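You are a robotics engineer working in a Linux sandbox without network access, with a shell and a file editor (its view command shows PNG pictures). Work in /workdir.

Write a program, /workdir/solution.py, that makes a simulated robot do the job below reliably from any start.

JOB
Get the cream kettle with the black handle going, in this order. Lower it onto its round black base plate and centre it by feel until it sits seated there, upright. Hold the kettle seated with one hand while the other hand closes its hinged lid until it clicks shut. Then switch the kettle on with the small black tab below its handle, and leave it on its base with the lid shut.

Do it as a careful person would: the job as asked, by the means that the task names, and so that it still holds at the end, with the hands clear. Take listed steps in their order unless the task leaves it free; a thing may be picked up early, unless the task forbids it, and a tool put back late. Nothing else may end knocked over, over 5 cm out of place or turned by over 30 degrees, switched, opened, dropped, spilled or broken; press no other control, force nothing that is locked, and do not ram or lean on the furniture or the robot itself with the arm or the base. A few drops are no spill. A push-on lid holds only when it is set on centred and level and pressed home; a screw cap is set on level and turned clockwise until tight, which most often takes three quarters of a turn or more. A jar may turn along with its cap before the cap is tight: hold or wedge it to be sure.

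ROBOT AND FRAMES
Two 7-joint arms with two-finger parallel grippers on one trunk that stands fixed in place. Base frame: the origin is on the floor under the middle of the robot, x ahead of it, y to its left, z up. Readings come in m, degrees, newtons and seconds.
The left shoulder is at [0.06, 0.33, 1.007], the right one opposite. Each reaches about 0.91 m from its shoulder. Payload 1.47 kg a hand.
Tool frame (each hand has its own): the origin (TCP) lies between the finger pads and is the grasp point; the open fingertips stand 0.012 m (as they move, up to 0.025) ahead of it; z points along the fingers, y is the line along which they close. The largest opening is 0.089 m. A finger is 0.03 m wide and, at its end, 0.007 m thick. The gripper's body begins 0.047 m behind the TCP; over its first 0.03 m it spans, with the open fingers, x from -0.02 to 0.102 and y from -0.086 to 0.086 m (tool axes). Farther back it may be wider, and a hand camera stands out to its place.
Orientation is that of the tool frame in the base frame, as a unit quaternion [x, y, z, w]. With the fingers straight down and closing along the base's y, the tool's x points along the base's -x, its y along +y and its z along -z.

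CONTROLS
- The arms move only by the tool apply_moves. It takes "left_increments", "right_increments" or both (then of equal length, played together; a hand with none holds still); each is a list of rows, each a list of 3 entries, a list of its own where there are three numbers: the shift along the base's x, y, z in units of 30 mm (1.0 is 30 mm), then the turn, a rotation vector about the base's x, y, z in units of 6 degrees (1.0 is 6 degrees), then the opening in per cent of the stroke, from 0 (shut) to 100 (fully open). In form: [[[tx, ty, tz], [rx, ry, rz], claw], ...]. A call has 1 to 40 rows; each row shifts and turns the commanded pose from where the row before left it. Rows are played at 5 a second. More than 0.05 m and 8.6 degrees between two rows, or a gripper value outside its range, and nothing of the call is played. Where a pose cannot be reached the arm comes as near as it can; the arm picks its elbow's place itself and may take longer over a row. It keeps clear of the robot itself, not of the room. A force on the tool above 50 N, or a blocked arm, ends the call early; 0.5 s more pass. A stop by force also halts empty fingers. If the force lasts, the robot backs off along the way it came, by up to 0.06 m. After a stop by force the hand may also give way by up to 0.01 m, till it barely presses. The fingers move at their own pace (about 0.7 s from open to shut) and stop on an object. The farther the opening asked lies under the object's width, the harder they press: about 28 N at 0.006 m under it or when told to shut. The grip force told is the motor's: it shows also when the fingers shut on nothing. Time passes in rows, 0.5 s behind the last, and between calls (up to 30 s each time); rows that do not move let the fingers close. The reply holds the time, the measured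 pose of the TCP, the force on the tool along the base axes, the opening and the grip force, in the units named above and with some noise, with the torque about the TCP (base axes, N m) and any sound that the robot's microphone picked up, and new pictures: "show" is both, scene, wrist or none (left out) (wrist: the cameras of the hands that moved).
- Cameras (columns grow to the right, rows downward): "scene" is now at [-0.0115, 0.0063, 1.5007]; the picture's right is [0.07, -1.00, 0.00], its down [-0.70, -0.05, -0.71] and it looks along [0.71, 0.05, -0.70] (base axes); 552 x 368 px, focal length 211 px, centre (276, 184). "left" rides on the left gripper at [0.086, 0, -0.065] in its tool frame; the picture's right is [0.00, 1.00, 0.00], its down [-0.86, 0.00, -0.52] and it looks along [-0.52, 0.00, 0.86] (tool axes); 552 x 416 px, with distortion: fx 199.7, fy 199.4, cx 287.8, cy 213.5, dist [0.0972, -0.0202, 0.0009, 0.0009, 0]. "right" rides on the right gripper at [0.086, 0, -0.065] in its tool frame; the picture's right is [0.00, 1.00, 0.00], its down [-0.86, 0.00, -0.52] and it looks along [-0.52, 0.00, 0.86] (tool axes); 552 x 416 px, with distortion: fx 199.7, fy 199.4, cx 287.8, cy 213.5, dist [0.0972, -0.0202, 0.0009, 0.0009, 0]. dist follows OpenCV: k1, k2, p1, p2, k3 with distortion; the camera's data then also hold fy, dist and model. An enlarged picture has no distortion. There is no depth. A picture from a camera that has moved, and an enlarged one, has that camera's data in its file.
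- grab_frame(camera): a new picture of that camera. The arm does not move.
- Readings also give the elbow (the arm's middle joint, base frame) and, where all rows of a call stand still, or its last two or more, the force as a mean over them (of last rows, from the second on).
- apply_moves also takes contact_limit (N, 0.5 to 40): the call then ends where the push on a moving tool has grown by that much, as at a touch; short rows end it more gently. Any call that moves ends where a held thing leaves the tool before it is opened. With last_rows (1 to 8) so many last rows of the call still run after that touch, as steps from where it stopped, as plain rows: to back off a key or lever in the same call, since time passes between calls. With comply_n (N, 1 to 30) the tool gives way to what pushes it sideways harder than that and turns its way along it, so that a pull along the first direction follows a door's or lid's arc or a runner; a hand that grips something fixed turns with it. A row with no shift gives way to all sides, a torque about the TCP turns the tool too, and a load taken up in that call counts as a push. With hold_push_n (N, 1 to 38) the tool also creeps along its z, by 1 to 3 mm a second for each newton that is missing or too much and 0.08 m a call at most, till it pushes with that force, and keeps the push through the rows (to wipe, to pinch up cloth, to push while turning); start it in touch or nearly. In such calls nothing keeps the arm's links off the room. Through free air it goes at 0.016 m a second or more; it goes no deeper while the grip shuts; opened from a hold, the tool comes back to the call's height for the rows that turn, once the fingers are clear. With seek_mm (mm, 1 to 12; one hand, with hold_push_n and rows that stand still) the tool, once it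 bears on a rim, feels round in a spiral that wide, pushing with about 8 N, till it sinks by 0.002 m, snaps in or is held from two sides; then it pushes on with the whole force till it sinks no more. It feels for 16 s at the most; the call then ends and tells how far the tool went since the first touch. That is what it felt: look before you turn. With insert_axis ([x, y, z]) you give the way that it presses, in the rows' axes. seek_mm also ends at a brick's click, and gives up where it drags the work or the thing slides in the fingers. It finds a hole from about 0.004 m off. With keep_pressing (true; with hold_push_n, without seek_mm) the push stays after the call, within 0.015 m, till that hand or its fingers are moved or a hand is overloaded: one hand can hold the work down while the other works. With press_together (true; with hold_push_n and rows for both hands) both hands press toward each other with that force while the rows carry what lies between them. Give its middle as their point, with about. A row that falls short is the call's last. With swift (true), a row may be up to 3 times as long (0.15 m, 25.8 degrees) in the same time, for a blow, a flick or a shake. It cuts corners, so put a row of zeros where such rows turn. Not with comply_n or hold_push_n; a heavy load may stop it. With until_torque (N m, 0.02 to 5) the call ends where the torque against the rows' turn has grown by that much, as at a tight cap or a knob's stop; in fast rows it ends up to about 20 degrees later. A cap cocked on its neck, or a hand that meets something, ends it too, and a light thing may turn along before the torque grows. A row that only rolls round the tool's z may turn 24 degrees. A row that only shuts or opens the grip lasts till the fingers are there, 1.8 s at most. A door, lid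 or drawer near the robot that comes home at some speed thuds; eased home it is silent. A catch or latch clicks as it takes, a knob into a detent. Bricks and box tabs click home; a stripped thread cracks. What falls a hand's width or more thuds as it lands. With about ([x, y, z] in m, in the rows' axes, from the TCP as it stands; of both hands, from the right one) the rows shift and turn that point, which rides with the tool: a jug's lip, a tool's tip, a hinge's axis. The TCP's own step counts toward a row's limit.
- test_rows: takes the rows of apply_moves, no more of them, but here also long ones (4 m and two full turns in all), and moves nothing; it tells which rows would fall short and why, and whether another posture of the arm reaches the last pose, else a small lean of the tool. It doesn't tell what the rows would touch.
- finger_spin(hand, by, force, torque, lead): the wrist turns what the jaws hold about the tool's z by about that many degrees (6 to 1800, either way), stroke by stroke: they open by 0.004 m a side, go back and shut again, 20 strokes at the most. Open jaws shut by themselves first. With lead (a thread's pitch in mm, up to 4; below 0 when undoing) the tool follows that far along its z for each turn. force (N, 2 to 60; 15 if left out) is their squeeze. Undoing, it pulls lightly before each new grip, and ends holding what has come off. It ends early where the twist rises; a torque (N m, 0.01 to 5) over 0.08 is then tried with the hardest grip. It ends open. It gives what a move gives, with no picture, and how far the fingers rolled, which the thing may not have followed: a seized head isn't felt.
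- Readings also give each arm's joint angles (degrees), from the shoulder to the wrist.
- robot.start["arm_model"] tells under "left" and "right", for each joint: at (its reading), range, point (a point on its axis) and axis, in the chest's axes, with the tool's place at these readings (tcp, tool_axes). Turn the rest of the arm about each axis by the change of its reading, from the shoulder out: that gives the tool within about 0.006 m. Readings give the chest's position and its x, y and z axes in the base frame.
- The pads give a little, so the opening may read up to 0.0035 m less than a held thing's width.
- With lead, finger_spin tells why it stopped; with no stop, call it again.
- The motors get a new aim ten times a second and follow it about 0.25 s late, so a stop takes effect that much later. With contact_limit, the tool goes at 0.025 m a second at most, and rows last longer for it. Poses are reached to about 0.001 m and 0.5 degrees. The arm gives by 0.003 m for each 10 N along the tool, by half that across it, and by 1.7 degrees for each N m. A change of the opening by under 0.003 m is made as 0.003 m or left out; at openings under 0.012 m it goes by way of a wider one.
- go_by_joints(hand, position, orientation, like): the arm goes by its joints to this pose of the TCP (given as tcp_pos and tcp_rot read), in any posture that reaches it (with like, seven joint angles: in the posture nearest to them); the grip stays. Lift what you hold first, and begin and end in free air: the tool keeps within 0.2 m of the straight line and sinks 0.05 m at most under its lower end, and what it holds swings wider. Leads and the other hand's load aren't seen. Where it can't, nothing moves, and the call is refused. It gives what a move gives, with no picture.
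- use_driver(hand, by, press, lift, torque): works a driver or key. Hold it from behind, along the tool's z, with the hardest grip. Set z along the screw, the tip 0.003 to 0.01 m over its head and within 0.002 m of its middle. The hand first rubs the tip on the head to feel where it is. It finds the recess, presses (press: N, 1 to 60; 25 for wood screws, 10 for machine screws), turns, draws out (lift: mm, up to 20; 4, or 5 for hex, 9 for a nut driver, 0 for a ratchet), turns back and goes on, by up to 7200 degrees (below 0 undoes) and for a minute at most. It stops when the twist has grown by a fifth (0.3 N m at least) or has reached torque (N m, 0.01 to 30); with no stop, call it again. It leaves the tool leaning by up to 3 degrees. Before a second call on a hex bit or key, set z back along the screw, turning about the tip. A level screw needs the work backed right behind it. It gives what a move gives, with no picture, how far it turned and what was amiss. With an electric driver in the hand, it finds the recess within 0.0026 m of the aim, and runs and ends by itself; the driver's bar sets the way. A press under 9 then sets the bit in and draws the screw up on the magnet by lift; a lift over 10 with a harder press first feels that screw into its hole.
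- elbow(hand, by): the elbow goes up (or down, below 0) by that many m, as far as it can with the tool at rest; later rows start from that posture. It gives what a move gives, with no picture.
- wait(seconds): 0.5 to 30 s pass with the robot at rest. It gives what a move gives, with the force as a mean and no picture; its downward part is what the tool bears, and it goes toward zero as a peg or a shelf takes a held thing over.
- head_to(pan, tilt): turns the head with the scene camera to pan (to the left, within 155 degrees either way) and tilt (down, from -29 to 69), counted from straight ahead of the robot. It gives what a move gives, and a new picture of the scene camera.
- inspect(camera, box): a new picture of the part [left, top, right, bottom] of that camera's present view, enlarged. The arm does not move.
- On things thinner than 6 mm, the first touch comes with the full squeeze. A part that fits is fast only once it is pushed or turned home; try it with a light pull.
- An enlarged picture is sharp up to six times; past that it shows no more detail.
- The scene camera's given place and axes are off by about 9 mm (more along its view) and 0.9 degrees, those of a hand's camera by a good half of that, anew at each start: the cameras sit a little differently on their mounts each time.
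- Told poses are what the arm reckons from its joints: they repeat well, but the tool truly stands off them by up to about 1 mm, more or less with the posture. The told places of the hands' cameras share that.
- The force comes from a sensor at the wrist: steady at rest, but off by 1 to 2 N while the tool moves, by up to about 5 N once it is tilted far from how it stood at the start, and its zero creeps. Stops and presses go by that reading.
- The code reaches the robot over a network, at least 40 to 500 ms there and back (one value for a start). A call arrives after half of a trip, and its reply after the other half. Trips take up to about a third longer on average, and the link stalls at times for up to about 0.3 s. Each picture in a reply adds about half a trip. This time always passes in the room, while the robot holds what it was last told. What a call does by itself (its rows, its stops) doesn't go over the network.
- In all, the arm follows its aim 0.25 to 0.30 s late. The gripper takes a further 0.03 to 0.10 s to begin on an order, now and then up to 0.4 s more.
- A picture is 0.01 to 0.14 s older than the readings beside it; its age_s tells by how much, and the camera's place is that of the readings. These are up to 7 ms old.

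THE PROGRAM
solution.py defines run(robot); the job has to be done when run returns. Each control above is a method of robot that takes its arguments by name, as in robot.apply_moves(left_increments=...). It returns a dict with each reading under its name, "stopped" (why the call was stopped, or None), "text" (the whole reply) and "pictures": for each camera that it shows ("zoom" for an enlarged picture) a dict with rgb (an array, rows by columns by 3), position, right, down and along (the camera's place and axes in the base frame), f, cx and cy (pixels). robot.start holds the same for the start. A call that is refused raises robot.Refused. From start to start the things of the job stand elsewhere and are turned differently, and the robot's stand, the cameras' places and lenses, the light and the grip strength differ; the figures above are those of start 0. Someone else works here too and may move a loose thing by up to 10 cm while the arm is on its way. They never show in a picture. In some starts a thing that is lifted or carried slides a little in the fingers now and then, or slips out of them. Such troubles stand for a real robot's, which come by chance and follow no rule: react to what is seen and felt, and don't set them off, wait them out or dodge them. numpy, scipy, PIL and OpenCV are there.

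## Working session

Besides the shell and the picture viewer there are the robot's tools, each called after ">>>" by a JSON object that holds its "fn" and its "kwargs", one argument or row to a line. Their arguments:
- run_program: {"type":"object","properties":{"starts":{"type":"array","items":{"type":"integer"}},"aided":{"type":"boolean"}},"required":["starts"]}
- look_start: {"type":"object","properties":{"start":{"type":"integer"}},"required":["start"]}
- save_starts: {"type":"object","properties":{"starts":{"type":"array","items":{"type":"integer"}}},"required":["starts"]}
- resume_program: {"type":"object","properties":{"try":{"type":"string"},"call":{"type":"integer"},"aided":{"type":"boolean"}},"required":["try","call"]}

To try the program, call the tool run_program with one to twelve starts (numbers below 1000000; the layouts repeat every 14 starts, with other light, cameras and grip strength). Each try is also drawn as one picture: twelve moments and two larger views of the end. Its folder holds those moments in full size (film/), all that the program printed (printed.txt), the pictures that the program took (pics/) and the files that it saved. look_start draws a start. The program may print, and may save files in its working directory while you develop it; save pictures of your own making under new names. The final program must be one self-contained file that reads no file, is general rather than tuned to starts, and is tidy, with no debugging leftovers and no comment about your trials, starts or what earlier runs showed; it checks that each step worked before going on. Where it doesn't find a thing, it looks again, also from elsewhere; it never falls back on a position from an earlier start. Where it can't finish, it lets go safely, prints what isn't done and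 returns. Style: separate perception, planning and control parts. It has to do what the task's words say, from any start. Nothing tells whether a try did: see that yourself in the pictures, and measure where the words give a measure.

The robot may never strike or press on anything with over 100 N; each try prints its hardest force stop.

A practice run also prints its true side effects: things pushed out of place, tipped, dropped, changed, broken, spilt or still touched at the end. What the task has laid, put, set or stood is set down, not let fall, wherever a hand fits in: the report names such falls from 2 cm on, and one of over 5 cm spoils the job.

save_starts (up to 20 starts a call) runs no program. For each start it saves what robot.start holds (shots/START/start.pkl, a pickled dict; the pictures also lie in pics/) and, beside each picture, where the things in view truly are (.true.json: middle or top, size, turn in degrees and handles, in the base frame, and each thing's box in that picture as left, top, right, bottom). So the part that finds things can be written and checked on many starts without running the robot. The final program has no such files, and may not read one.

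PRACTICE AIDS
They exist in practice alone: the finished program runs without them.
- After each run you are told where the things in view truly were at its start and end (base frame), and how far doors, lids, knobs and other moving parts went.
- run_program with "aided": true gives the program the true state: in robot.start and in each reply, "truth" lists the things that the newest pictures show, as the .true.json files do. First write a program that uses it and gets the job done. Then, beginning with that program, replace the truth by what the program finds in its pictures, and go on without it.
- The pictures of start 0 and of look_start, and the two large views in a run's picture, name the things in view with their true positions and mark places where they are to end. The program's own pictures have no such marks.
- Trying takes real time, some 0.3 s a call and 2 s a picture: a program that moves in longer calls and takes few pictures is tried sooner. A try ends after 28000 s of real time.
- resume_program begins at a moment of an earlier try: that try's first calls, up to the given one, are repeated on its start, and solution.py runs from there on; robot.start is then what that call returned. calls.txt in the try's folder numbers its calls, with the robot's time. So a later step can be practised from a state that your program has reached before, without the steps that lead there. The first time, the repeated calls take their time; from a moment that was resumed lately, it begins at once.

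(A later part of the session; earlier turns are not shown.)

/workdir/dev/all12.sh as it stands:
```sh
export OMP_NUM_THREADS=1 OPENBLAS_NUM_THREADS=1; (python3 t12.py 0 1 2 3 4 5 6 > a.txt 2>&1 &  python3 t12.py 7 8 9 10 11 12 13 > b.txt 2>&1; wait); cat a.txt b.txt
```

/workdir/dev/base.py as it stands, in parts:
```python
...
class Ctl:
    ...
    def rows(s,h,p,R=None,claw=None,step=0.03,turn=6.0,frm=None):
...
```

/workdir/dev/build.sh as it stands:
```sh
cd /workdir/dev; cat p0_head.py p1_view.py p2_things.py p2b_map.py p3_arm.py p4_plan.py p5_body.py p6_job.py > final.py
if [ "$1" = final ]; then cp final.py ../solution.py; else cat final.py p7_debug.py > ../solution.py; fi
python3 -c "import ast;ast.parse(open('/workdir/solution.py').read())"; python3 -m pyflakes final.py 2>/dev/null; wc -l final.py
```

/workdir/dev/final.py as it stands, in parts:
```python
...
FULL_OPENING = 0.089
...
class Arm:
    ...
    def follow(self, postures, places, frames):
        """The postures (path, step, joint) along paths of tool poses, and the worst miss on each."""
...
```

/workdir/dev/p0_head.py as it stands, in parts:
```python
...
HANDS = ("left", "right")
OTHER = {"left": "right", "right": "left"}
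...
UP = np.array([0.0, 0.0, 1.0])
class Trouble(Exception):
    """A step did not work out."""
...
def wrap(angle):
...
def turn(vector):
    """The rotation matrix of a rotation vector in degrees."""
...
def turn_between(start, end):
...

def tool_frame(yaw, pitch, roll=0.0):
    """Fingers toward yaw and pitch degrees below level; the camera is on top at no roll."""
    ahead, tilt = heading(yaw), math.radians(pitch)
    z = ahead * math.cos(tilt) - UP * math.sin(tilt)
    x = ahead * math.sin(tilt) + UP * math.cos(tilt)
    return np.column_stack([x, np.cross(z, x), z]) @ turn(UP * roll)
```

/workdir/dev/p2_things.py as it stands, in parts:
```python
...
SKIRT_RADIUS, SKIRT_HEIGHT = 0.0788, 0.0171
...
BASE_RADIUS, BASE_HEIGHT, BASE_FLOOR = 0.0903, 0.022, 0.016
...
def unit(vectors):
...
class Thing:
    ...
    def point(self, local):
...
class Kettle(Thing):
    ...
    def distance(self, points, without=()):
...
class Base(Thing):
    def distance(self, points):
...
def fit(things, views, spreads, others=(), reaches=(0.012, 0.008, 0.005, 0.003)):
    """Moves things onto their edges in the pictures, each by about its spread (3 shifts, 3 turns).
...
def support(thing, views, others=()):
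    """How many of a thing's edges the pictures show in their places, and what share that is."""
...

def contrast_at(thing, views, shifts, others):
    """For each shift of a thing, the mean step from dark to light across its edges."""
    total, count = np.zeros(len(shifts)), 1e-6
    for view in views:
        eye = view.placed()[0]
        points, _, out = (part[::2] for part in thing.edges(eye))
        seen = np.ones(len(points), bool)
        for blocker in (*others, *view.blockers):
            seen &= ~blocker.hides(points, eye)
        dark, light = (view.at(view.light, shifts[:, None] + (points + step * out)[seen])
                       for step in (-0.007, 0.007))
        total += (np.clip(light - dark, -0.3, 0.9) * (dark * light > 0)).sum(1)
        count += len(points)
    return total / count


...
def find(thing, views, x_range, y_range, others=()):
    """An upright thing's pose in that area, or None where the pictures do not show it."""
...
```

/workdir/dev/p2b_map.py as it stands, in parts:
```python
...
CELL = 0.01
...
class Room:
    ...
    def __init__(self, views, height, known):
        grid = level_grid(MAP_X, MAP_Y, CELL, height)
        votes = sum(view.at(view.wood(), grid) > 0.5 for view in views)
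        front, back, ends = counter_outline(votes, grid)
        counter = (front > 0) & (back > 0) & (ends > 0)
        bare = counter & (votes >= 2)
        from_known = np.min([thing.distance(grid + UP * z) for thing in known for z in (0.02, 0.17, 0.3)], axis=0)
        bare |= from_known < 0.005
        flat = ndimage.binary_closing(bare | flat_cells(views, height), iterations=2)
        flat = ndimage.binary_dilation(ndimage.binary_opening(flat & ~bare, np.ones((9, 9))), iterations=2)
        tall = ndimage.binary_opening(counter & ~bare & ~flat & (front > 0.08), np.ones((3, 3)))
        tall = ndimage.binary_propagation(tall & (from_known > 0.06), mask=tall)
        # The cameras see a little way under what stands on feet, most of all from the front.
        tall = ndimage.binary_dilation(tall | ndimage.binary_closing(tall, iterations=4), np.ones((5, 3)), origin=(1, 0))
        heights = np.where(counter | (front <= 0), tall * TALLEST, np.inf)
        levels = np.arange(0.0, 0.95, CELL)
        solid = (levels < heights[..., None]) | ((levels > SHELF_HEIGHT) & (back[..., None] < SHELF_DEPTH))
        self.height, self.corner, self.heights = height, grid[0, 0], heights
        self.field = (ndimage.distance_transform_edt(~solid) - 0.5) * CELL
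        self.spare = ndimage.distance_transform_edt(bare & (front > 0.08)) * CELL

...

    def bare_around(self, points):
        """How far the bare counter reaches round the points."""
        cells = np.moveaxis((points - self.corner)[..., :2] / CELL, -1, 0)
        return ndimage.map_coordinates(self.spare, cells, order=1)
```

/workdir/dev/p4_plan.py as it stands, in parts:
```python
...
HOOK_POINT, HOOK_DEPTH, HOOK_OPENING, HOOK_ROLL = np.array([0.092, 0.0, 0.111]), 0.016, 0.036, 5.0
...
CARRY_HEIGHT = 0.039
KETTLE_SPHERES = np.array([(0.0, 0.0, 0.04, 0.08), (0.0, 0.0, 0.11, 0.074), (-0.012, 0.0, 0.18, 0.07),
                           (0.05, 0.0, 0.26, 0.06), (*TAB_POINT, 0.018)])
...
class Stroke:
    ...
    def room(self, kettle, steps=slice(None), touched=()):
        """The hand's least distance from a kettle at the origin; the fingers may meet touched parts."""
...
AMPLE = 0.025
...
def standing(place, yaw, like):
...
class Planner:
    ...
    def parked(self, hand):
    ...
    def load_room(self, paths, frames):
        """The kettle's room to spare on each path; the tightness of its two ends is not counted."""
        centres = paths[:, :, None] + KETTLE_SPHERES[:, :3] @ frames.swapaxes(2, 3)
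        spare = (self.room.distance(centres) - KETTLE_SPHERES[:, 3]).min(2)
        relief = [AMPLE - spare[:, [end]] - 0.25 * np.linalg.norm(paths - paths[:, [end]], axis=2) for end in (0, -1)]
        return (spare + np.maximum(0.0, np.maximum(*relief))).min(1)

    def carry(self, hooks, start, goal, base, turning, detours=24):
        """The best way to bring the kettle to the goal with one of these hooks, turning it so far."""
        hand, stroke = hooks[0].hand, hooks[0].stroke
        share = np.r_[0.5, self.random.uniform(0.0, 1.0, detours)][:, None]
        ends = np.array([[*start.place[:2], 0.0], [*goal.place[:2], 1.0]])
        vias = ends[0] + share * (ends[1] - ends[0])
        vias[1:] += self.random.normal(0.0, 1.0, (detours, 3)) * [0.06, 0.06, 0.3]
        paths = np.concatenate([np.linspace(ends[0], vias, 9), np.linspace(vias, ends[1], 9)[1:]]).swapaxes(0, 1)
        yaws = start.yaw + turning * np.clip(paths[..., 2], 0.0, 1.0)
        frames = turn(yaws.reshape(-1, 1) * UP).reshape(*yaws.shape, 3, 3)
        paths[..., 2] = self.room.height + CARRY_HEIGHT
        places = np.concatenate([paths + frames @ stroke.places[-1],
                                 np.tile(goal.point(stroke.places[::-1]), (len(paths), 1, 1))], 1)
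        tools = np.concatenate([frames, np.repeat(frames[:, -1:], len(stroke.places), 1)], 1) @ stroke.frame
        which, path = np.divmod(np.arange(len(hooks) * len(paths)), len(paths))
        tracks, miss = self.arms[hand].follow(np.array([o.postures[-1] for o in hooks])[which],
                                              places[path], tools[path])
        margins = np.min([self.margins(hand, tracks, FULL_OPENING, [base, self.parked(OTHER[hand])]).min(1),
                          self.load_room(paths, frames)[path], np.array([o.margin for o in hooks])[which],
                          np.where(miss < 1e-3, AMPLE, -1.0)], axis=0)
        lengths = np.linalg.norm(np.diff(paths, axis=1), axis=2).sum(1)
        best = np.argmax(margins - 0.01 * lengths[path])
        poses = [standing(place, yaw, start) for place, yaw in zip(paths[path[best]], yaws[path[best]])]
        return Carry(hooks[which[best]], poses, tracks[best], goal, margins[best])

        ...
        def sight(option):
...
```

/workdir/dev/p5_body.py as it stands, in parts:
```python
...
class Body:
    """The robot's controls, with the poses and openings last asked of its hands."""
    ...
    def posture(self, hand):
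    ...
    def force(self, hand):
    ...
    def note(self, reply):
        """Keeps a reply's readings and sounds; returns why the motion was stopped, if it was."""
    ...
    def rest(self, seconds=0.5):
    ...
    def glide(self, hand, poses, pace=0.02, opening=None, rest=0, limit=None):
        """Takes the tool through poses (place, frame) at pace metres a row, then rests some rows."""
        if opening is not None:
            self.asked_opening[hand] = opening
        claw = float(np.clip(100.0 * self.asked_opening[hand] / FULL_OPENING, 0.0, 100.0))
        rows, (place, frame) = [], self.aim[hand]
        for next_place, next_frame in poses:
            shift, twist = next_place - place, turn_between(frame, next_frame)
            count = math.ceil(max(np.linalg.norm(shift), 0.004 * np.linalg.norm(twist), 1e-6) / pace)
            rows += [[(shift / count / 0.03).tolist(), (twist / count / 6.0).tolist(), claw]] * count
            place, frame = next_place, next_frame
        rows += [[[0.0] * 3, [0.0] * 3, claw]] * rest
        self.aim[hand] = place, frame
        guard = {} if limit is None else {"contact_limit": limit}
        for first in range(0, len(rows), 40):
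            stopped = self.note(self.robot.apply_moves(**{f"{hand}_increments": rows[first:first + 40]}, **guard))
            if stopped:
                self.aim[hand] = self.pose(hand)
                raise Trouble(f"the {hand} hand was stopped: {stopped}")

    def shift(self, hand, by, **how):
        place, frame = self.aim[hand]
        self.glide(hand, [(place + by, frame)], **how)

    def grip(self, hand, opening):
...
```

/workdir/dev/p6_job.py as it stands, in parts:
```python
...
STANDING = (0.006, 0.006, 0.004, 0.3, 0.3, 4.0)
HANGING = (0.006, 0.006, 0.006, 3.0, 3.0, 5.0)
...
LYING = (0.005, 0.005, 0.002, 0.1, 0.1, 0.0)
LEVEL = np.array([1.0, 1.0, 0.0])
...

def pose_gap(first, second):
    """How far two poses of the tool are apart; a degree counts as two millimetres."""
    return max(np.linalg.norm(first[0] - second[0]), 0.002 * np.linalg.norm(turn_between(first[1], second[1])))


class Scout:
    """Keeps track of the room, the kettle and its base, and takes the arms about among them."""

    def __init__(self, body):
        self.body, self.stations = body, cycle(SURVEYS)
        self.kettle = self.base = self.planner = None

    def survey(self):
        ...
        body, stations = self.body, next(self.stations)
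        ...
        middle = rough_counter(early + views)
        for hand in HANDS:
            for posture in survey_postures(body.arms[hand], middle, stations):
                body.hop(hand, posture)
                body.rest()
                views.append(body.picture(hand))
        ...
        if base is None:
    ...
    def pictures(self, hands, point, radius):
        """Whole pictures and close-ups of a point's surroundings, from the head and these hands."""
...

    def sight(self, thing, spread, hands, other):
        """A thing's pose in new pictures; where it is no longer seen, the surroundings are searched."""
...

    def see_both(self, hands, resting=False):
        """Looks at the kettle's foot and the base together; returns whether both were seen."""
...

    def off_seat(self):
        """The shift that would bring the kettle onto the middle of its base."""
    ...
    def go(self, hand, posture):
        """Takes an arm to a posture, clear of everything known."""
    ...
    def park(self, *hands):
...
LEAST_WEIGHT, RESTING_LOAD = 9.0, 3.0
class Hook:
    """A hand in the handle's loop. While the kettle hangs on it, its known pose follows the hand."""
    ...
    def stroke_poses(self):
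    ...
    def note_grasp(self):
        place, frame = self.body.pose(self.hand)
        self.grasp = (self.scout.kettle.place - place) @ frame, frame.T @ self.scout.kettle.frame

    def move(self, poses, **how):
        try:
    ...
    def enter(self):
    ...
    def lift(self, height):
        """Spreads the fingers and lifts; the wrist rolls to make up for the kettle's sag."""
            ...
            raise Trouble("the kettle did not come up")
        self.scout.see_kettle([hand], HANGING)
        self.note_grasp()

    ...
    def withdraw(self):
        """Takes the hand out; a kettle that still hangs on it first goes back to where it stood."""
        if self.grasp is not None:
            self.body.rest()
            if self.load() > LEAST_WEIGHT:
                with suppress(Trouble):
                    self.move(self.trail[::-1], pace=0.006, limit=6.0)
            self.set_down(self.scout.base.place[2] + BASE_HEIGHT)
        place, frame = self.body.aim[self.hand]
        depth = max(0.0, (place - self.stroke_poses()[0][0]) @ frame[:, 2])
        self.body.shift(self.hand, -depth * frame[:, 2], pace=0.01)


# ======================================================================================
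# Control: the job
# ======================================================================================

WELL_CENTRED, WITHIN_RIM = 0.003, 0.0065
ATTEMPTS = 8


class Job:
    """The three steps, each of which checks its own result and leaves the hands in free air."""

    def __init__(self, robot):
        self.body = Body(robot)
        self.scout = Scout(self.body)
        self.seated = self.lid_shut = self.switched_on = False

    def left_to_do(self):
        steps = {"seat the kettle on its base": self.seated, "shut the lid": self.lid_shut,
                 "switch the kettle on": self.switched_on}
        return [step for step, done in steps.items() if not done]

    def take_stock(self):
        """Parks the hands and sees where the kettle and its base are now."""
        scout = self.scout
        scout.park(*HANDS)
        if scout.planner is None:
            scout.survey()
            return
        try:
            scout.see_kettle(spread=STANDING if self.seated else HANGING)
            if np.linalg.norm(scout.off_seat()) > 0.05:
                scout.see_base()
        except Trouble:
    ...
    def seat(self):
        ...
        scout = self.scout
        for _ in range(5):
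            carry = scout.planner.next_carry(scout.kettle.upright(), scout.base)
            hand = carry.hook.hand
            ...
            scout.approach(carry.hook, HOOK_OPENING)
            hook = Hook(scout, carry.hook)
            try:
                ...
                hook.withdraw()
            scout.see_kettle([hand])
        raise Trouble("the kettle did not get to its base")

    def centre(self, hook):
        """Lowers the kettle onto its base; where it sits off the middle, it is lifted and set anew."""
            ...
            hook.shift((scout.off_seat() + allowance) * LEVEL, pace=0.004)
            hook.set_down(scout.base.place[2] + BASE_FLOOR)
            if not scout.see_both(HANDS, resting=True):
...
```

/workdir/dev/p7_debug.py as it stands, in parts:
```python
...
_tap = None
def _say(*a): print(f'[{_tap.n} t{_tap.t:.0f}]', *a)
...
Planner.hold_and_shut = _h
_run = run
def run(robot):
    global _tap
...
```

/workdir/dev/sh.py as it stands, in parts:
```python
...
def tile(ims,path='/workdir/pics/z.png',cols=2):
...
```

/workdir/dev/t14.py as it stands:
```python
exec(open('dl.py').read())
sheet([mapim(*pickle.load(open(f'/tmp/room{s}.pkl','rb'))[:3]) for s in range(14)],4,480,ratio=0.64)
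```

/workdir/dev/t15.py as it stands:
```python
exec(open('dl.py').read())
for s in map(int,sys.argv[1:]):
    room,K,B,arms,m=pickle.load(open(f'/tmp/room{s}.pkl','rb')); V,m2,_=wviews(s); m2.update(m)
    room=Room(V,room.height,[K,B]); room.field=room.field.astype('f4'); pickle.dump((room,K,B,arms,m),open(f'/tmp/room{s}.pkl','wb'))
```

```bash
cd /workdir/dev && python - <<'E'
def sub(f, a, b):
    s=open(f).read(); assert s.count(a)==1, (f, a, s.count(a)); open(f,'w').write(s.replace(a,b))
# --- map: distance from the front edge
sub('p2b_map.py', "self.height, self.corner, self.heights = height, grid[0, 0], heights", "self.height, self.corner, self.heights, self.front = height, grid[0, 0], heights, front")
sub('p2b_map.py', '''    def bare_around(self, points):
        """How far the bare counter reaches round the points."""
        cells = np.moveaxis((points - self.corner)[..., :2] / CELL, -1, 0)
        return ndimage.map_coordinates(self.spare, cells, order=1)
''', '''    def under(self, layer, points):
        return ndimage.map_coordinates(layer, np.moveaxis((points - self.corner)[..., :2] / CELL, -1, 0), order=1)

    def bare_around(self, points):
        """How far the bare counter reaches round the points."""
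        return self.under(self.spare, points)

    def from_edge(self, points):
        return self.under(self.front, points)
''')
# --- planner
sub('p4_plan.py', '''        spare = (self.room.distance(centres) - KETTLE_SPHERES[:, 3]).min(2)
''', '''        spare = (self.room.distance(centres) - KETTLE_SPHERES[:, 3]).min(2)
        spare = np.minimum(spare, 0.4 * (self.room.from_edge(paths) - 0.02))
''')
s=open('p4_plan.py').read()
a=s.index("        places = np.concatenate([paths + frames @ stroke.places[-1],")
b=s.index("        lengths = np.linalg.norm(np.diff(paths, axis=1), axis=2).sum(1)")
s=s[:a]+'''        # The kettle's pose and the tool's place in its frame, on the way and as the hand leaves it.
        leaving = len(stroke.places)
        origins = np.concatenate([paths, np.tile(goal.place, (len(paths), leaving, 1))], 1)
        axes = np.concatenate([frames, np.tile(goal.frame, (len(paths), leaving, 1, 1))], 1)
        held = np.vstack([np.tile(stroke.places[-1], (paths.shape[1], 1)), stroke.places[::-1]])
        places = origins + np.einsum("psij,sj->psi", axes, held)
        which, path = np.divmod(np.arange(len(hooks) * len(paths)), len(paths))
        tracks, miss = self.arms[hand].follow(np.array([o.postures[-1] for o in hooks])[which],
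                                              places[path], axes[path] @ stroke.frame)
        load = replace(start, place=origins[path].reshape(-1, 1, 3), frame=axes[path].reshape(-1, 3, 3))
        margins = np.min([self.margins(hand, tracks, FULL_OPENING, [base, self.parked(OTHER[hand])], load).min(1),
                          self.load_room(paths, frames)[path], np.array([o.margin for o in hooks])[which],
                          0.001 * (55.0 - np.abs(np.diff(tracks, axis=1)).max((1, 2))),
                          np.where(miss < 1e-3, AMPLE, -1.0)], axis=0)
'''+s[b:]
open('p4_plan.py','w').write(s)
# --- body
s=open('p5_body.py').read()
a=s.index("        rows, (place, frame) = [], self.aim[hand]")
b=s.index("    def shift(self, hand, by")
s=s[:a]+'''        rows, way = [], [self.aim[hand]]
        for next_place, next_frame in poses:
            place, frame = way[-1]
            shift, twist = next_place - place, turn_between(frame, next_frame)
            count = math.ceil(max(np.linalg.norm(shift), 0.004 * np.linalg.norm(twist), 1e-6) / pace)
            rows += [[(shift / count / 0.03).tolist(), (twist / count / 6.0).tolist(), claw]] * count
            way += [(place + share * shift, turn(share * twist) @ frame) for share in np.linspace(0, 1, 5 * count)]
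        rows += [[[0.0] * 3, [0.0] * 3, claw]] * rest
        self.aim[hand] = way[-1]
        guard = {} if limit is None else {"contact_limit": limit}
        for first in range(0, len(rows), 40):
            stopped = self.note(self.robot.apply_moves(**{f"{hand}_increments": rows[first:first + 40]}, **guard))
            if stopped:
                # After a touch the robot's aim stays on the way; after other stops it is where the tool is.
                here = self.pose(hand)
                self.aim[hand] = min(way, key=lambda pose: pose_gap(pose, here)) if "line" in stopped else here
                raise Trouble(f"the {hand} hand was {stopped.split(';')[0]}")

    def settle(self, hand):
        """Takes the pose of a hand that bears no load as the one asked of it."""
        self.aim[hand] = self.pose(hand)

'''+s[b:]
open('p5_body.py','w').write(s)
s=open('p6_job.py').read()
a=s.index("def pose_gap("); b=s.index("class Scout:")
gap=s[a:b]; s=s[:a]+s[b:]
open('p6_job.py','w').write(s)
sub('p0_head.py','def tool_frame(', gap+'def tool_frame(')
# --- scout
s=open('p6_job.py').read()
a=s.index("    def sight(self"); b=s.index("    def see_both(")
s=s[:a]+'''    def sight(self, thing, spread, hands, other, reach):
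        """A thing's pose in new pictures; where it is no longer seen, it is searched for within reach."""
        middle, radius = (0.12 * UP, 0.19) if isinstance(thing, Kettle) else (0.01 * UP, 0.13)
        name = type(thing).__name__.lower()
        for _ in range(2):
            whole, close = self.pictures(hands, thing.point(middle), radius)
            if fitted := recognise(thing, close, spread, [other]):
                return fitted
            x, y, _ = thing.place
            thing = reach and find(thing, whole, (x - reach, x + reach), (y - reach, y + reach), [other])
            if not thing:
                break
        raise Trouble(f"the {name} is not seen")

    def see_kettle(self, hands=(), spread=STANDING, reach=0.15):
        self.kettle = self.sight(self.kettle, spread, hands, self.base, reach)

    def see_base(self):
        base = Base(self.base.place * LEVEL + self.planner.room.height * UP)
        self.base = self.sight(base, LYING, (), self.kettle, 0.15)

'''+s[b:]
a=s.index("    def off_seat(self):")
s=s[:a]+'''    def floor(self):
        """The height at which the kettle's foot would stand, where it is now."""
        over_base = self.base.distance(self.kettle.place * LEVEL + self.base.place[2] * UP) < SKIRT_RADIUS
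        return self.base.place[2] + BASE_FLOOR * over_base

'''+s[a:]
# --- hook
a=s.index("        self.scout.see_kettle([hand], HANGING)\n        self.note_grasp()"); b=s.index("# ====", a)
s=s[:a]+'''        with suppress(Trouble):
            self.scout.see_kettle([hand], HANGING, reach=0.0)
        self.note_grasp()

    def carry(self, poses):
        """Takes the kettle through poses, keeping the wrist's roll and allowing for the arm's sag."""
        place, frame = self.body.aim[self.hand]
        kettle, way = self.scout.kettle, []
        for pose in poses:
            turned = turn(UP * wrap(pose.yaw - kettle.yaw))
            way.append((pose.place + turned @ (place - kettle.place), turned @ frame))
        for first in range(0, len(way), 2):
            self.trail.append(self.body.aim[self.hand])
            self.move(way[first:first + 2], pace=0.006, limit=6.0, rest=2)
            self.trail += way[first:first + 2]
            if pose_gap(self.body.pose(self.hand), self.body.aim[self.hand]) > 0.014:
                raise Trouble("the arm fell short with the kettle")
            if self.load() < LEAST_WEIGHT:
                raise Trouble("the kettle no longer hangs freely")

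    def unload(self):
        """Sinks in small steps till the hand bears no weight, giving way to whatever pushes it aside."""
        before = self.body.force(self.hand)
        for _ in range(40):
            if self.load() < RESTING_LOAD:
                return
            push = self.body.force(self.hand) - before
            give = 0.001 * unit(push * LEVEL) if np.linalg.norm(push[:2]) > 2.0 else 0.0
            self.shift(give - (0.0015 if push[2] > 1.5 else 0.0025) * UP, rest=2)
        raise Trouble("the kettle did not come to rest")

    def set_down(self):
        """Lowers the kettle by feel till it stands, and lets it go."""
        scout, floor = self.scout, self.scout.floor()
        self.body.rest()
        if self.load() > LEAST_WEIGHT:
            with suppress(Trouble):
                self.shift(min(0.0, floor + 0.01 - scout.kettle.place[2]) * UP, pace=0.004, limit=4.0, rest=2)
        self.unload()
        self.body.grip(self.hand, HOOK_OPENING)
        self.grasp, self.trail = None, []
        self.unload()
        self.body.settle(self.hand)
        scout.kettle = standing(scout.kettle.place * LEVEL + floor * UP, scout.kettle.yaw, scout.kettle)

    def withdraw(self):
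        """Takes the hand out; a kettle that still hangs on it first goes back to where it stood."""
        self.body.rest()
        if self.grasp is not None and self.load() > LEAST_WEIGHT:
            with suppress(Trouble):
                self.move(self.trail[::-1], pace=0.006, limit=6.0)
        if self.grasp is not None or self.load() > RESTING_LOAD:
            self.set_down()
        place, frame = self.body.aim[self.hand]
        depth = max(0.0, (place - self.stroke_poses()[0][0]) @ frame[:, 2])
        self.body.shift(self.hand, -depth * frame[:, 2], pace=0.01, limit=6.0, rest=2)
        if self.load() > RESTING_LOAD:
            raise Trouble("the kettle is caught on the fingers")


'''+s[b:]
open('p6_job.py','w').write(s)
sub('p6_job.py','''            place, frame = self.body.pose(self.hand)
            self.scout.kettle = replace(self.scout.kettle, place=place + frame @ self.grasp[0],
                                        frame=frame @ self.grasp[1])
''','''            if self.grasp is not None:
                place, frame = self.body.pose(self.hand)
                self.scout.kettle = replace(self.scout.kettle, place=place + frame @ self.grasp[0],
                                            frame=frame @ self.grasp[1])
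''')
s=open('p6_job.py').read()
a=s.index("            hook = Hook(scout, carry.hook)"); b=s.index("            scout.see_kettle([hand])\n        raise")
s=s[:a]+'''            hook = self.hook = Hook(scout, carry.hook)
            hook.enter()
            hook.lift(scout.base.place[2] + CARRY_HEIGHT - scout.kettle.place[2])
            hook.carry(carry.poses)
            if scout.base.distance(carry.goal.place) < 0:
                self.centre(hook)
            else:
                hook.set_down()
            self.unhook()
            if self.seated:
                return
'''+s[b:]
s=s.replace("hook.set_down(scout.base.place[2] + BASE_FLOOR)","hook.set_down()")
s=s.replace('''        self.seated = self.lid_shut = self.switched_on = False

''','''        self.seated = self.lid_shut = self.switched_on = False
        self.hook = None

''')
s=s.replace('''    def take_stock(self):
        """Parks the hands and sees where the kettle and its base are now."""
        scout = self.scout
        scout.park(*HANDS)
''','''    def unhook(self):
        if self.hook:
            self.hook.withdraw()
            self.hook = None

    def clear_hands(self):
        self.unhook()
        self.scout.park(*HANDS)

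    def take_stock(self):
        """Parks the hands and sees where the kettle and its base are now."""
        scout = self.scout
        self.clear_hands()
''')
s=s.replace('''    for hand in HANDS:
        with suppress(*failures):
            job.scout.park(hand)
''','''    for _ in range(3):
        with suppress(*failures):
            job.clear_hands()
''')
open('p6_job.py','w').write(s)
sub('p2_things.py','def contrast_at(','''def recognise(thing, views, spread, others):
    """A thing's pose close to the expected one, or None. A kettle's lid may have fallen down."""
    guesses = [thing, replace(thing, lid=0.0)] if isinstance(thing, Kettle) and thing.lid else [thing]
    best, best_share = None, 0.0
    for guess in guesses:
        (fitted,), shifted = fit([guess], views, [spread], others)
        count, share = support(fitted, shifted, others)
        if count >= 25 and share >= max(0.55, best_share + 0.12):
            best, best_share = replace(thing, place=fitted.place, frame=fitted.frame), share
        if best_share > 0.75:
            break
    return best


def contrast_at(''')
s=open('p7_debug.py').read()
s=s.replace("_run = run\n",'''_gbj = Body.hop
def _hop(self, hand, posture, splits=3):
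    here = self.posture(hand); n = _tap.n
    try: _gbj(self, hand, posture, splits)
    finally:
        if _tap.n == n + 1 and np.abs(self.posture(hand) - posture).max() > 8: _say('HOP', hand, here.round(), '->', posture.round(), 'got', self.posture(hand).round(), str(self.reading.get('text'))[:200].replace('\\n', ' '))
Body.hop = _hop
_run = run
''')
open('p7_debug.py','w').write(s)
E
grep -n "def standing" -A4 *.py | head; cat t9.py 2>/dev/null | head -20; grep -l "room{s}" *.py
```

```text
final.py:873:def standing(place, yaw, like):
final.py-874-    return replace(like, place=np.array(place), frame=turn(UP * yaw))
final.py-875-
final.py-876-
final.py-877-class Planner:
--
p4_old.py:138:def standing(place, yaw, like):
p4_old.py-139-    return replace(like, place=np.array(place), frame=turn(UP * yaw))
p4_old.py-140-
p4_old.py-141-
exec(open('dl.py').read())
for s in (0,1,3,8,9,11):
    V,K,B,h=scene(s); W=[v for v in V if '_' not in v.kind]
    for name,vs in (('all',W[3:]),('S',W[3:4]),('S+C',W[3:5])):
        t=time.time()
        c=search(Kettle(UP*h),vs,(0.3,0.95),(-0.75,0.75)); t1=time.time()-t
        c=[fit(k,vs,[.02,.02,.002,0.1,0.1,10]) for k in c]; sup=[support(k,vs) for k in c]; k=c[np.argmax([x[0] for x in sup])]
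        c=search(Base(UP*h),vs,(0.3,0.95),(-0.75,0.75),[k]); c=[fit(b,vs,[.02,.02,.002,0,0,0],[k]) for b in c]; sb=[support(b,vs,[k]) for b in c]; b=c[np.argmax([x[0] for x in sb])]
        print(s,name,(k.place-K.place)*1000,round(wrap(k.yaw-K.yaw),1),np.array(sup)[:,1],'base',(b.place-B.place)*1000,np.array(sb)[:,1],round(t1,1),round(time.time()-t,1))
t12.py
t13.py
t14.py
t15.py
t23.py
```

```bash
cd /workdir/dev && grep -n "dump" t13.py t14.py t15.py; cat t13.py; ls -la /tmp/room*.pkl | head -3
```

```text
t13.py:7:    pickle.dump((room,k,b,arms,m),open(f'/tmp/room{s}.pkl','wb'))
t15.py:4:    room=Room(V,room.height,[K,B]); room.field=room.field.astype('f4'); pickle.dump((room,K,B,arms,m),open(f'/tmp/room{s}.pkl','wb'))
exec(open('dl.py').read())
for s in map(int,sys.argv[1:]):
    V,m,arms=wviews(s); K,B=truth(s); t=time.time(); h=calibrate(V,m)
    k=find(Kettle(UP*h),V[3:],(0.25,1.0),(-0.8,0.8)); b=find(Base(UP*h),V[3:],(0.25,1.0),(-0.8,0.8),[k])
    room=Room(V,h,[k,b]); room.field=room.field.astype('f4')
    print(s,round(h,4),(k.place-K.place)*1000,round(wrap(k.yaw-K.yaw),1),round(support(k,V[3:])[1],2),(b.place-B.place)*1000,round(support(b,V[3:],[k])[1],2),round(time.time()-t))
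    pickle.dump((room,k,b,arms,m),open(f'/tmp/room{s}.pkl','wb'))
-rw-r--r-- 1 agent agent 12675644 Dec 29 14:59 /tmp/room0.pkl
-rw-r--r-- 1 agent agent 12675644 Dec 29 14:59 /tmp/room1.pkl
-rw-r--r-- 1 agent agent 12675644 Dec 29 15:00 /tmp/room10.pkl
```

```bash
cd /workdir/dev && cat t15.py; export OMP_NUM_THREADS=1 OPENBLAS_NUM_THREADS=1; python t15.py 0 1 2 3 4 5 6 7 8 9 10 11 12 13 2>&1 | tail -3; bash all12.sh
```

```text
exec(open('dl.py').read())
for s in map(int,sys.argv[1:]):
    room,K,B,arms,m=pickle.load(open(f'/tmp/room{s}.pkl','rb')); V,m2,_=wviews(s); m2.update(m)
    room=Room(V,room.height,[K,B]); room.field=room.field.astype('f4'); pickle.dump((room,K,B,arms,m),open(f'/tmp/room{s}.pkl','wb'))
0 hooks {'l1': 25, 'r1': 25}
   carry right 25 172 -> 180 [0.54 0.   0.86] [ 21.   6.   5. 143. 120.  73. 116.] 3 5.0
   carry left 22 180 -> -136 [0.87 0.09 0.87] [ 56.  17. -56. 139.  99. 101. 123.] 3 5.3
   seats -144:25l0 -136:25l0 -128:25l0 -120:25l0 -112:25r0 -104:15l0r0
1 hooks {'r0': 25}
   carry right 11 -43 -> 40 [ 0.42 -0.3   0.86] [-15.   6.  -1. 145. 115.  77. -63.] 4 32.5
   carry right 25 40 -> 60 [ 0.42 -0.3   0.86] [ 47.  13.  10. 135. -77. 101.  59.] 4 38.7
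   carry left 25 60 -> 120 [ 0.63 -0.21  0.86] [  34.   20.   36.  129. -140.   70. -121.] 3 39.2
   carry right 17 120 -> 104 [ 0.62 -0.51  0.87] [-27.  -9.  41. 158. 161.  64. 105.] 3 39.6
   seats 104:19r1
2 hooks {'l0': 25, 'r0': 25}
   carry left 22 -87 -> -80 [0.68 0.27 0.88] [  41.   23.   32.  125. -109.   90.   53.] 4 4.0
   seats -128:25l0 -120:25l0 -112:25l0r0 -104:25l0r0 -96:25l0r0 -88:25l0r0 -80:25l0r0 -72:25l0r0 -64:25l0r0 -56:25l0r0 -48:14l0r0
3 hooks {'l1': 25}
   carry left 25 6 -> -40 [0.45 0.   0.86] [  7.  20.   1. 124. 102.  81. -55.] 3 7.9
   carry left 22 -40 -> -56 [0.67 0.26 0.88] [ 63.  62.  15.  55. -86. 123.  32.] 4 10.3
   seats -128:25l0 -120:25l0 -112:25l0r0 -104:25l0r0 -96:25l0r0 -88:25l0r0 -80:25l0r0 -72:25l0r0 -64:25l0r0 -56:25l0r0 -48:19l0r0
4 hooks {'l0': 25, 'r0': 25}
   carry left 22 -84 -> -80 [0.59 0.26 0.87] [  12.   33.   64.  132. -116.  107.   50.] 4 11.4
   seats -168:6l1r1 -160:20l1r1 -152:25l0 -144:25l0 -136:25l0 -128:25l0 -120:24l0r0 -112:25l0r0 -104:25l0r0 -96:25l0r0 -88:25l0r0 -80:25l0r0 -72:25l0r0 -64:25l0r0 -56:25l0r0 -48:25l0r0 -40:25l0r0 -32:22l0r0
5 hooks {'l1': 18, 'r0': 25}
   carry right 25 -29 -> -40 [0.57 0.15 0.86] [ -0.  -2.   1. 153. 116.  77. -64.] 3 10.1
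   carry left 22 -40 -> -104 [0.79 0.05 0.88] [ 37.  46.  22.  86. -94. 110.  41.] 3 10.4
   seats -144:25l0 -136:25l0r0 -128:25l0r0 -120:25l0r0 -112:25l0r0 -104:22l0r0 -96:7l0r0
6 hooks {'l1': 25, 'r1': 25}
   carry left 22 96 -> 152 [0.73 0.07 0.87] [   4.  -19.   43.  166. -121.   64. -106.] 3 5.1
   seats 144:9l1r1 152:10l1r1 160:25l1r1 -152:25l0 -144:25l0 -136:25l0r0 -128:25l0r0 -120:25l0r0 -112:22l0r0
7 hooks {'l0': 22, 'l1': 25, 'r1': 25}
   carry left 19 176 -> -144 [0.69 0.2  0.87] [ 12.  20. -47. 131.  64. 121. 113.] 3 4.9
   seats 168:6l1r1 -144:25l0 -136:25l0 -128:25l0 -120:25l0r0 -112:25l0r0 -104:25l0r0 -96:25l0r0 -88:25l0r0 -80:25l0r0 -72:22l0r0
8 hooks {'l1': 20, 'r1': 25}
   carry left 20 108 -> 152 [0.69 0.   0.87] [  21.  -23.   46.  168.  -90.   72. -117.] 3 4.7
   seats 128:9l1 144:16l1r1 152:20l1r1 160:25r1 -152:25l0r0 -144:25l0r0 -136:25l0r0 -128:25l0r0 -120:24l0r0 -112:18l0r0 -104:3l0r0
9 hooks {'l0': 22, 'r0': 4}
   carry left 22 -59 -> -80 [0.54 0.21 0.86] [ 68.  33.  10. 105. -80. 106.  50.] 4 5.8
   carry right 22 -80 -> -120 [0.76 0.07 0.87] [  28.   23.   36.  126. -129.   78. -125.] 4 6.0
   seats -144:25l0 -136:25l0r0 -128:25l0r0 -120:25l0r0 -112:15l0r0
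10 hooks {'l0': 25, 'l1': 23, 'r0': 25}
   carry right 22 -59 -> -104 [0.65 0.15 0.88] [  13.  -22.   47.  165. -147.   55.  -92.] 3 5.0
   seats 144:4l1r1 152:14l1r1 160:17l1r1 -144:25l0 -136:25l0r0 -128:25l0r0 -120:25l0r0 -112:25l0r0 -104:25l0r0 -96:14l0r0 -88:2l0r0
11 hooks {'r1': 17}
   carry right 17 81 -> 120 [0.57 0.   0.86] [ 73.  47.   6.  81. -96.  89.  38.] 3 6.5
   carry left 25 120 -> 180 [0.48 0.12 0.86] [  60.   19.    6.  126.  -87.   94. -125.] 3 6.9
   carry left 22 180 -> -136 [0.8  0.04 0.88] [-39.   4.  20. 146.  73.  98. 119.] 4 7.4
   seats -144:25l0 -136:24l0r0 -128:25l0r0 -120:25l0r0 -112:25l0r0 -104:15l0r0
12 hooks {'l0': 25, 'r0': 25}
   carry right 22 -80 -> -120 [0.75 0.08 0.87] [  16.   20.   61.  140. -120.   92. -125.] 4 2.3
   seats -144:24l0 -136:25l0r0 -128:25l0r0 -120:25r0 -112:18l0r0 -104:3l0r0
13 hooks {'l0': 25, 'r0': 22}
   carry right 21 -65 -> -136 [0.75 0.02 0.88] [  24.  -20.   26.  168. -153.   58.  -96.] 3 3.6
   seats 128:5l1r1 136:24l1r1 144:24l1r1 -168:25l0 -160:25l0 -152:25l0 -144:24l0r0 -136:19l0r0 -128:6l0r0
```

```bash
cd /workdir/dev && sed -i 's/        for _ in range(5):\n            carry/XX/' p6_job.py && python - <<'E'
s=open('p6_job.py').read()
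s=s.replace("        for _ in range(5):\n            carry =","        for _ in range(7):\n            carry =")
open('p6_job.py','w').write(s)
E
bash build.sh; cat > lg.sh <<'E'
# usage: lg.sh RUN START [width]
grep -v "^         [lr] " /workdir/runs/$1_start$2/log.txt | grep -v " go .* off [0-3] $" | cut -c1-${3:-220}
E
```

```text
1720 final.py
```

>>> {"fn": "run_program", "kwargs": {
  "starts": [15,17,23,24,25,27],
  "aided": true
}}

```text
start 15: the program ran to its end; ended at 540 s after 284 calls; force stops 0; side effects: none; picture: runs/019_start15/film.png
truly, at the start (base frame, m): kettle middle [0.56, -0.17, 0.958], turned -43.0 degrees; kettle base top [0.622, -0.51, 0.877], turned 54.0 degrees; kettle lid middle [0.577, -0.185, 1.116], turned to 82.0 degrees (shut 0.0, open 82.0); kettle switch middle [0.512, -0.257, 0.882], turned to 0.0 degrees (shut 0.0, open 14.0); coffee machine lid middle [0.451, -0.691, 1.166], turned to -0.0 degrees (shut 0.0, open 100.0); coffee machine middle [0.447, -0.687, 1.007], turned -135.0 degrees; coffee jug middle [0.404, -0.644, 0.966], turned 135.0 degrees; coffee machine switch middle [0.323, -0.645, 0.878], turned to -7.0 degrees (shut -7.0, open 7.0); tea towel middle [0.218, -0.53, 0.863], its own corners [[0.086, -0.554, 0.861], [0.09, -0.559, 0.863], [0.095, -0.553, 0.864], [0.094, -0.549, 0.866]], 27% lying open; kettle base middle [0.622, -0.51, 0.871], turned 54.0 degrees
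truly, at the end (base frame, m): kettle middle [0.617, -0.483, 0.974], turned 103.0 degrees; kettle lid middle [0.622, -0.51, 1.075], turned to -0.0 degrees (shut 0.0, open 82.0); kettle switch middle [0.705, -0.439, 0.889], turned to 14.0 degrees (shut 0.0, open 14.0)
truly, parts that move: kettle lid turns from 0 (shut) to 82 (open) degrees: 82 at the start, -0 to 82 on the way, -0 at the end; kettle switch turns from 0 (shut) to 14 (open) degrees: 0 at the start, 0 to 14 on the way, 14 at the end; coffee machine lid turns from 0 (shut) to 100 (open) degrees: -0 at the start, -0 to -0 on the way, -0 at the end; coffee machine switch turns from -7 (shut) to 7 (open) degrees: -7 at the start, -7 to -7 on the way, -7 at the end; microwave power dial turns from 0 (shut) to 180 (open) degrees: 180 at the start, 180 to 180 on the way, 180 at the end; microwave timer dial turns from 0 (shut) to 300 (open) degrees: 0 at the start, 0 to 0 on the way, 0 at the end; microwave door turns from 0 (shut) to 100 (open) degrees: 0 at the start, 0 to 0 on the way, 0 at the end; microwave turntable turns from 0 (shut) to 90 (open) degrees: 0 at the start, 0 to 0 on the way, 0 at the end
The kettle is on its base, shut and switched on.

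start 17: the program ran to its end; ended at 281 s after 110 calls; force stops 0; side effects: none; picture: runs/019_start17/film.png
truly, at the start (base frame, m): kettle middle [0.484, -0.044, 0.958], turned 6.0 degrees; kettle base top [0.666, 0.26, 0.877], turned 102.0 degrees; kettle lid middle [0.506, -0.041, 1.116], turned to 82.0 degrees (shut 0.0, open 82.0); kettle switch middle [0.519, -0.137, 0.882], turned to 0.0 degrees (shut 0.0, open 14.0); microwave power dial middle [0.511, 0.426, 1.054], turned to 180.0 degrees (shut 0.0, open 180.0)
truly, at the end (base frame, m): kettle middle [0.479, -0.019, 0.958], turned -42.0 degrees; kettle base top [0.666, 0.26, 0.877], turned 102.0 degrees; kettle lid middle [0.495, -0.033, 1.116], turned to 82.0 degrees (shut 0.0, open 82.0); tea towel middle [0.478, -0.271, 0.863], its own corners [[0.402, -0.381, 0.861], [0.409, -0.382, 0.863], [0.408, -0.374, 0.864], [0.405, -0.372, 0.866]], 27% lying open; coffee jug middle [0.691, -0.22, 0.966], turned 180.0 degrees; coffee machine middle [0.752, -0.22, 1.007], turned -90.0 degrees; coffee machine lid middle [0.758, -0.22, 1.166], turned to -0.0 degrees (shut 0.0, open 100.0); mug middle [0.48, -0.52, 0.907], turned -10.0 degrees; kettle base middle [0.666, 0.26, 0.871], turned 102.0 degrees
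truly, parts that move: kettle lid turns from 0 (shut) to 82 (open) degrees: 82 at the start, 81.8 to 82 on the way, 82 at the end; kettle switch turns from 0 (shut) to 14 (open) degrees: 0 at the start, 0 to 0 on the way, 0 at the end; microwave power dial turns from 0 (shut) to 180 (open) degrees: 180 at the start, 180 to 180 on the way, 180 at the end; coffee machine lid turns from 0 (shut) to 100 (open) degrees: -0 at the start, -0 to -0 on the way, -0 at the end; microwave timer dial turns from 0 (shut) to 300 (open) degrees: 0 at the start, 0 to 0 on the way, 0 at the end; coffee machine switch turns from -7 (shut) to 7 (open) degrees: -7 at the start, -7 to -7 on the way, -7 at the end
Setback: the right arm took another posture.
Setback: the left arm has no free way.
Setback: the left arm has no free way.
Setback: the left arm has no free way.
Setback: the left arm has no free way.
Setback: the left arm has no free way.
Setback: the left arm has no free way.
Setback: the left arm has no free way.
Not done: seat the kettle on its base, shut the lid, switch the kettle on.

start 23: the program ran to its end; ended at 382 s after 217 calls; force stops 0; side effects: none; picture: runs/019_start23/film.png
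truly, at the start (base frame, m): kettle middle [0.437, 0.028, 0.958], turned -59.0 degrees; kettle base top [0.753, 0.074, 0.877], turned -37.0 degrees; kettle lid middle [0.449, 0.01, 1.116], turned to 82.0 degrees (shut 0.0, open 82.0); kettle switch middle [0.367, -0.043, 0.882], turned to 0.0 degrees (shut 0.0, open 14.0); coffee machine lid middle [0.658, -0.22, 1.166], turned to -0.0 degrees (shut 0.0, open 100.0); microwave power dial middle [0.411, 0.426, 1.054], turned to 180.0 degrees (shut 0.0, open 180.0)
truly, at the end (base frame, m): kettle middle [0.736, 0.047, 0.974], turned -118.0 degrees; kettle lid middle [0.75, 0.072, 1.075], turned to -0.0 degrees (shut 0.0, open 82.0); kettle switch middle [0.641, 0.072, 0.889], turned to 14.0 degrees (shut 0.0, open 14.0); microwave power dial middle [0.411, 0.426, 1.054], turned to 180.0 degrees (shut 0.0, open 180.0)
truly, parts that move: kettle lid turns from 0 (shut) to 82 (open) degrees: 82 at the start, -0 to 82 on the way, -0 at the end; kettle switch turns from 0 (shut) to 14 (open) degrees: 0 at the start, 0 to 14 on the way, 14 at the end; coffee machine lid turns from 0 (shut) to 100 (open) degrees: -0 at the start, -0 to -0 on the way, -0 at the end; microwave power dial turns from 0 (shut) to 180 (open) degrees: 180 at the start, 180 to 180 on the way, 180 at the end; microwave timer dial turns from 0 (shut) to 300 (open) degrees: 0 at the start, 0 to 0 on the way, 0 at the end; microwave door turns from 0 (shut) to 100 (open) degrees: 0 at the start, 0 to 0 on the way, 0 at the end; coffee machine switch turns from -7 (shut) to 7 (open) degrees: -7 at the start, -7 to -7 on the way, -7 at the end; first aid cabinet door turns from 0 (shut) to 105 (open) degrees: 0 at the start, 0 to 0 on the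 way, 0 at the end
Setback: the left arm took another posture.
The kettle is on its base, shut and switched on.

start 24: the program ran to its end; ended at 835 s after 416 calls; force stops 0; side effects: none; picture: runs/019_start24/film.png
truly, at the start (base frame, m): kettle middle [0.397, 0.073, 0.958], turned -59.0 degrees; kettle base top [0.648, 0.144, 0.877], turned -14.0 degrees; kettle lid middle [0.409, 0.054, 1.116], turned to 82.0 degrees (shut 0.0, open 82.0); kettle switch middle [0.326, 0.003, 0.882], turned to 0.0 degrees (shut 0.0, open 14.0); microwave power dial middle [0.461, 0.476, 1.054], turned to 180.0 degrees (shut 0.0, open 180.0); coffee machine lid middle [0.708, -0.17, 1.166], turned to -0.0 degrees (shut 0.0, open 100.0); tea towel middle [0.428, -0.221, 0.863], its own corners [[0.352, -0.331, 0.861], [0.359, -0.332, 0.863], [0.358, -0.324, 0.864], [0.355, -0.322, 0.866]], 27% lying open; microwave timer dial middle [0.461, 0.476, 0.957], turned to 0.0 degrees (shut 0.0, open 300.0)
truly, at the end (base frame, m): kettle middle [0.641, 0.113, 0.974], turned -103.0 degrees; kettle lid middle [0.648, 0.141, 1.075], turned to -0.0 degrees (shut 0.0, open 82.0); kettle switch middle [0.541, 0.111, 0.898], turned to 0.0 degrees (shut 0.0, open 14.0); microwave power dial middle [0.461, 0.476, 1.054], turned to 180.0 degrees (shut 0.0, open 180.0)
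truly, parts that move: kettle lid turns from 0 (shut) to 82 (open) degrees: 82 at the start, -0 to 82 on the way, -0 at the end; kettle switch turns from 0 (shut) to 14 (open) degrees: 0 at the start, 0 to 0 on the way, 0 at the end; microwave power dial turns from 0 (shut) to 180 (open) degrees: 180 at the start, 180 to 180 on the way, 180 at the end; coffee machine lid turns from 0 (shut) to 100 (open) degrees: -0 at the start, -0 to -0 on the way, -0 at the end; microwave timer dial turns from 0 (shut) to 300 (open) degrees: 0 at the start, 0 to 0 on the way, 0 at the end; coffee machine switch turns from -7 (shut) to 7 (open) degrees: -7 at the start, -7 to -7 on the way, -7 at the end; lunch box lid turns from 0 (shut) to 105 (open) degrees: -0 at the start, -0 to -0 on the way, -0 at the end
Setback: the right arm took another posture.
Setback: the left arm took another posture.
Setback: the right arm took another posture.
Setback: the left arm took another posture.
Setback: the right arm took another posture.
Setback: the right arm took another posture.
Setback: the right arm took another posture.
Setback: the right arm took another posture.
Not done: switch the kettle on.

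start 25: the program ran to its end; ended at 135 s after 74 calls; force stops 1, the hardest at 61 N; side effects: none; picture: runs/019_start25/film.png
truly, at the start (base frame, m): kettle middle [0.496, 0.174, 0.958], turned 81.0 degrees; kettle base top [0.799, 0.039, 0.877], turned -177.0 degrees; kettle lid middle [0.499, 0.196, 1.116], turned to 82.0 degrees (shut 0.0, open 82.0); microwave power dial middle [0.511, 0.376, 1.054], turned to 180.0 degrees (shut 0.0, open 180.0)
truly, at the end (base frame, m): kettle middle [0.486, 0.184, 0.958], turned 57.0 degrees; kettle base top [0.799, 0.039, 0.877], turned -177.0 degrees; kettle lid middle [0.497, 0.202, 1.116], turned to 81.8 degrees (shut 0.0, open 82.0); kettle switch middle [0.58, 0.152, 0.882], turned to 0.0 degrees (shut 0.0, open 14.0); microwave power dial middle [0.511, 0.376, 1.054], turned to 180.0 degrees (shut 0.0, open 180.0)
truly, parts that move: kettle lid turns from 0 (shut) to 82 (open) degrees: 82 at the start, 81.8 to 82 on the way, 81.8 at the end; microwave power dial turns from 0 (shut) to 180 (open) degrees: 180 at the start, 180 to 180 on the way, 180 at the end; coffee machine lid turns from 0 (shut) to 100 (open) degrees: -0 at the start, -0 to -0 on the way, -0 at the end; kettle switch turns from 0 (shut) to 14 (open) degrees: 0 at the start, 0 to 0 on the way, 0 at the end; microwave timer dial turns from 0 (shut) to 300 (open) degrees: 0 at the start, 0 to 0 on the way, 0 at the end; microwave door turns from 0 (shut) to 100 (open) degrees: 0 at the start, 0 to 0 on the way, 0 at the end
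Setback: the right arm was stopped: stopped (right hand): the force on the tool passed its limit at 61 N (the readings are from after the stop); the commanded pose is now the measured one.
Setback: the arms have no room to bring the kettle to its base.
Setback: the arms have no room to bring the kettle to its base.
Setback: the arms have no room to bring the kettle to its base.
Setback: the arms have no room to bring the kettle to its base.
Setback: the arms have no room to bring the kettle to its base.
Setback: the arms have no room to bring the kettle to its base.
Setback: the arms have no room to bring the kettle to its base.
Not done: seat the kettle on its base, shut the lid, switch the kettle on.

start 27: the program ran to its end; ended at 512 s after 321 calls; force stops 2, the hardest at 70 N; side effects: none; picture: runs/019_start27/film.png
truly, at the start (base frame, m): kettle middle [0.442, 0.014, 0.958], turned -65.0 degrees; kettle base top [0.743, 0.02, 0.877], turned 60.0 degrees; kettle lid middle [0.452, -0.005, 1.116], turned to 82.0 degrees (shut 0.0, open 82.0); kettle switch middle [0.365, -0.048, 0.882], turned to 0.0 degrees (shut 0.0, open 14.0); microwave power dial middle [0.511, 0.426, 1.054], turned to 180.0 degrees (shut 0.0, open 180.0); microwave timer dial middle [0.511, 0.426, 0.957], turned to 0.0 degrees (shut 0.0, open 300.0)
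truly, at the end (base frame, m): kettle middle [0.718, -0.003, 0.974], turned -143.0 degrees; kettle lid middle [0.741, 0.013, 1.075], turned to -0.0 degrees (shut 0.0, open 82.0); kettle switch middle [0.641, 0.058, 0.889], turned to 14.0 degrees (shut 0.0, open 14.0); microwave power dial middle [0.511, 0.426, 1.054], turned to 180.0 degrees (shut 0.0, open 180.0)
truly, parts that move: kettle lid turns from 0 (shut) to 82 (open) degrees: 82 at the start, 0 to 82 on the way, -0 at the end; kettle switch turns from 0 (shut) to 14 (open) degrees: 0 at the start, 0 to 14 on the way, 14 at the end; microwave power dial turns from 0 (shut) to 180 (open) degrees: 180 at the start, 180 to 180 on the way, 180 at the end; microwave timer dial turns from 0 (shut) to 300 (open) degrees: 0 at the start, 0 to 0 on the way, 0 at the end; coffee machine lid turns from 0 (shut) to 100 (open) degrees: -0 at the start, -0 to -0 on the way, -0 at the end; coffee machine switch turns from -7 (shut) to 7 (open) degrees: -7 at the start, -7 to -7 on the way, -7 at the end
Setback: the right arm took another posture.
Setback: the arms have no room to shut the lid.
Setback: the right arm took another posture.
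Setback: the left arm took another posture.
Setback: the left arm was stopped: stopped (left hand): the force on the tool passed its limit at 70 N (the readings are from after the stop); the commanded pose is now the measured one.
Setback: the left arm was stopped: stopped (left hand): the force on the tool passed its limit at 59 N (the readings are from after the stop); the commanded pose is now the measured one.
The kettle is on its base, shut and switched on.
```

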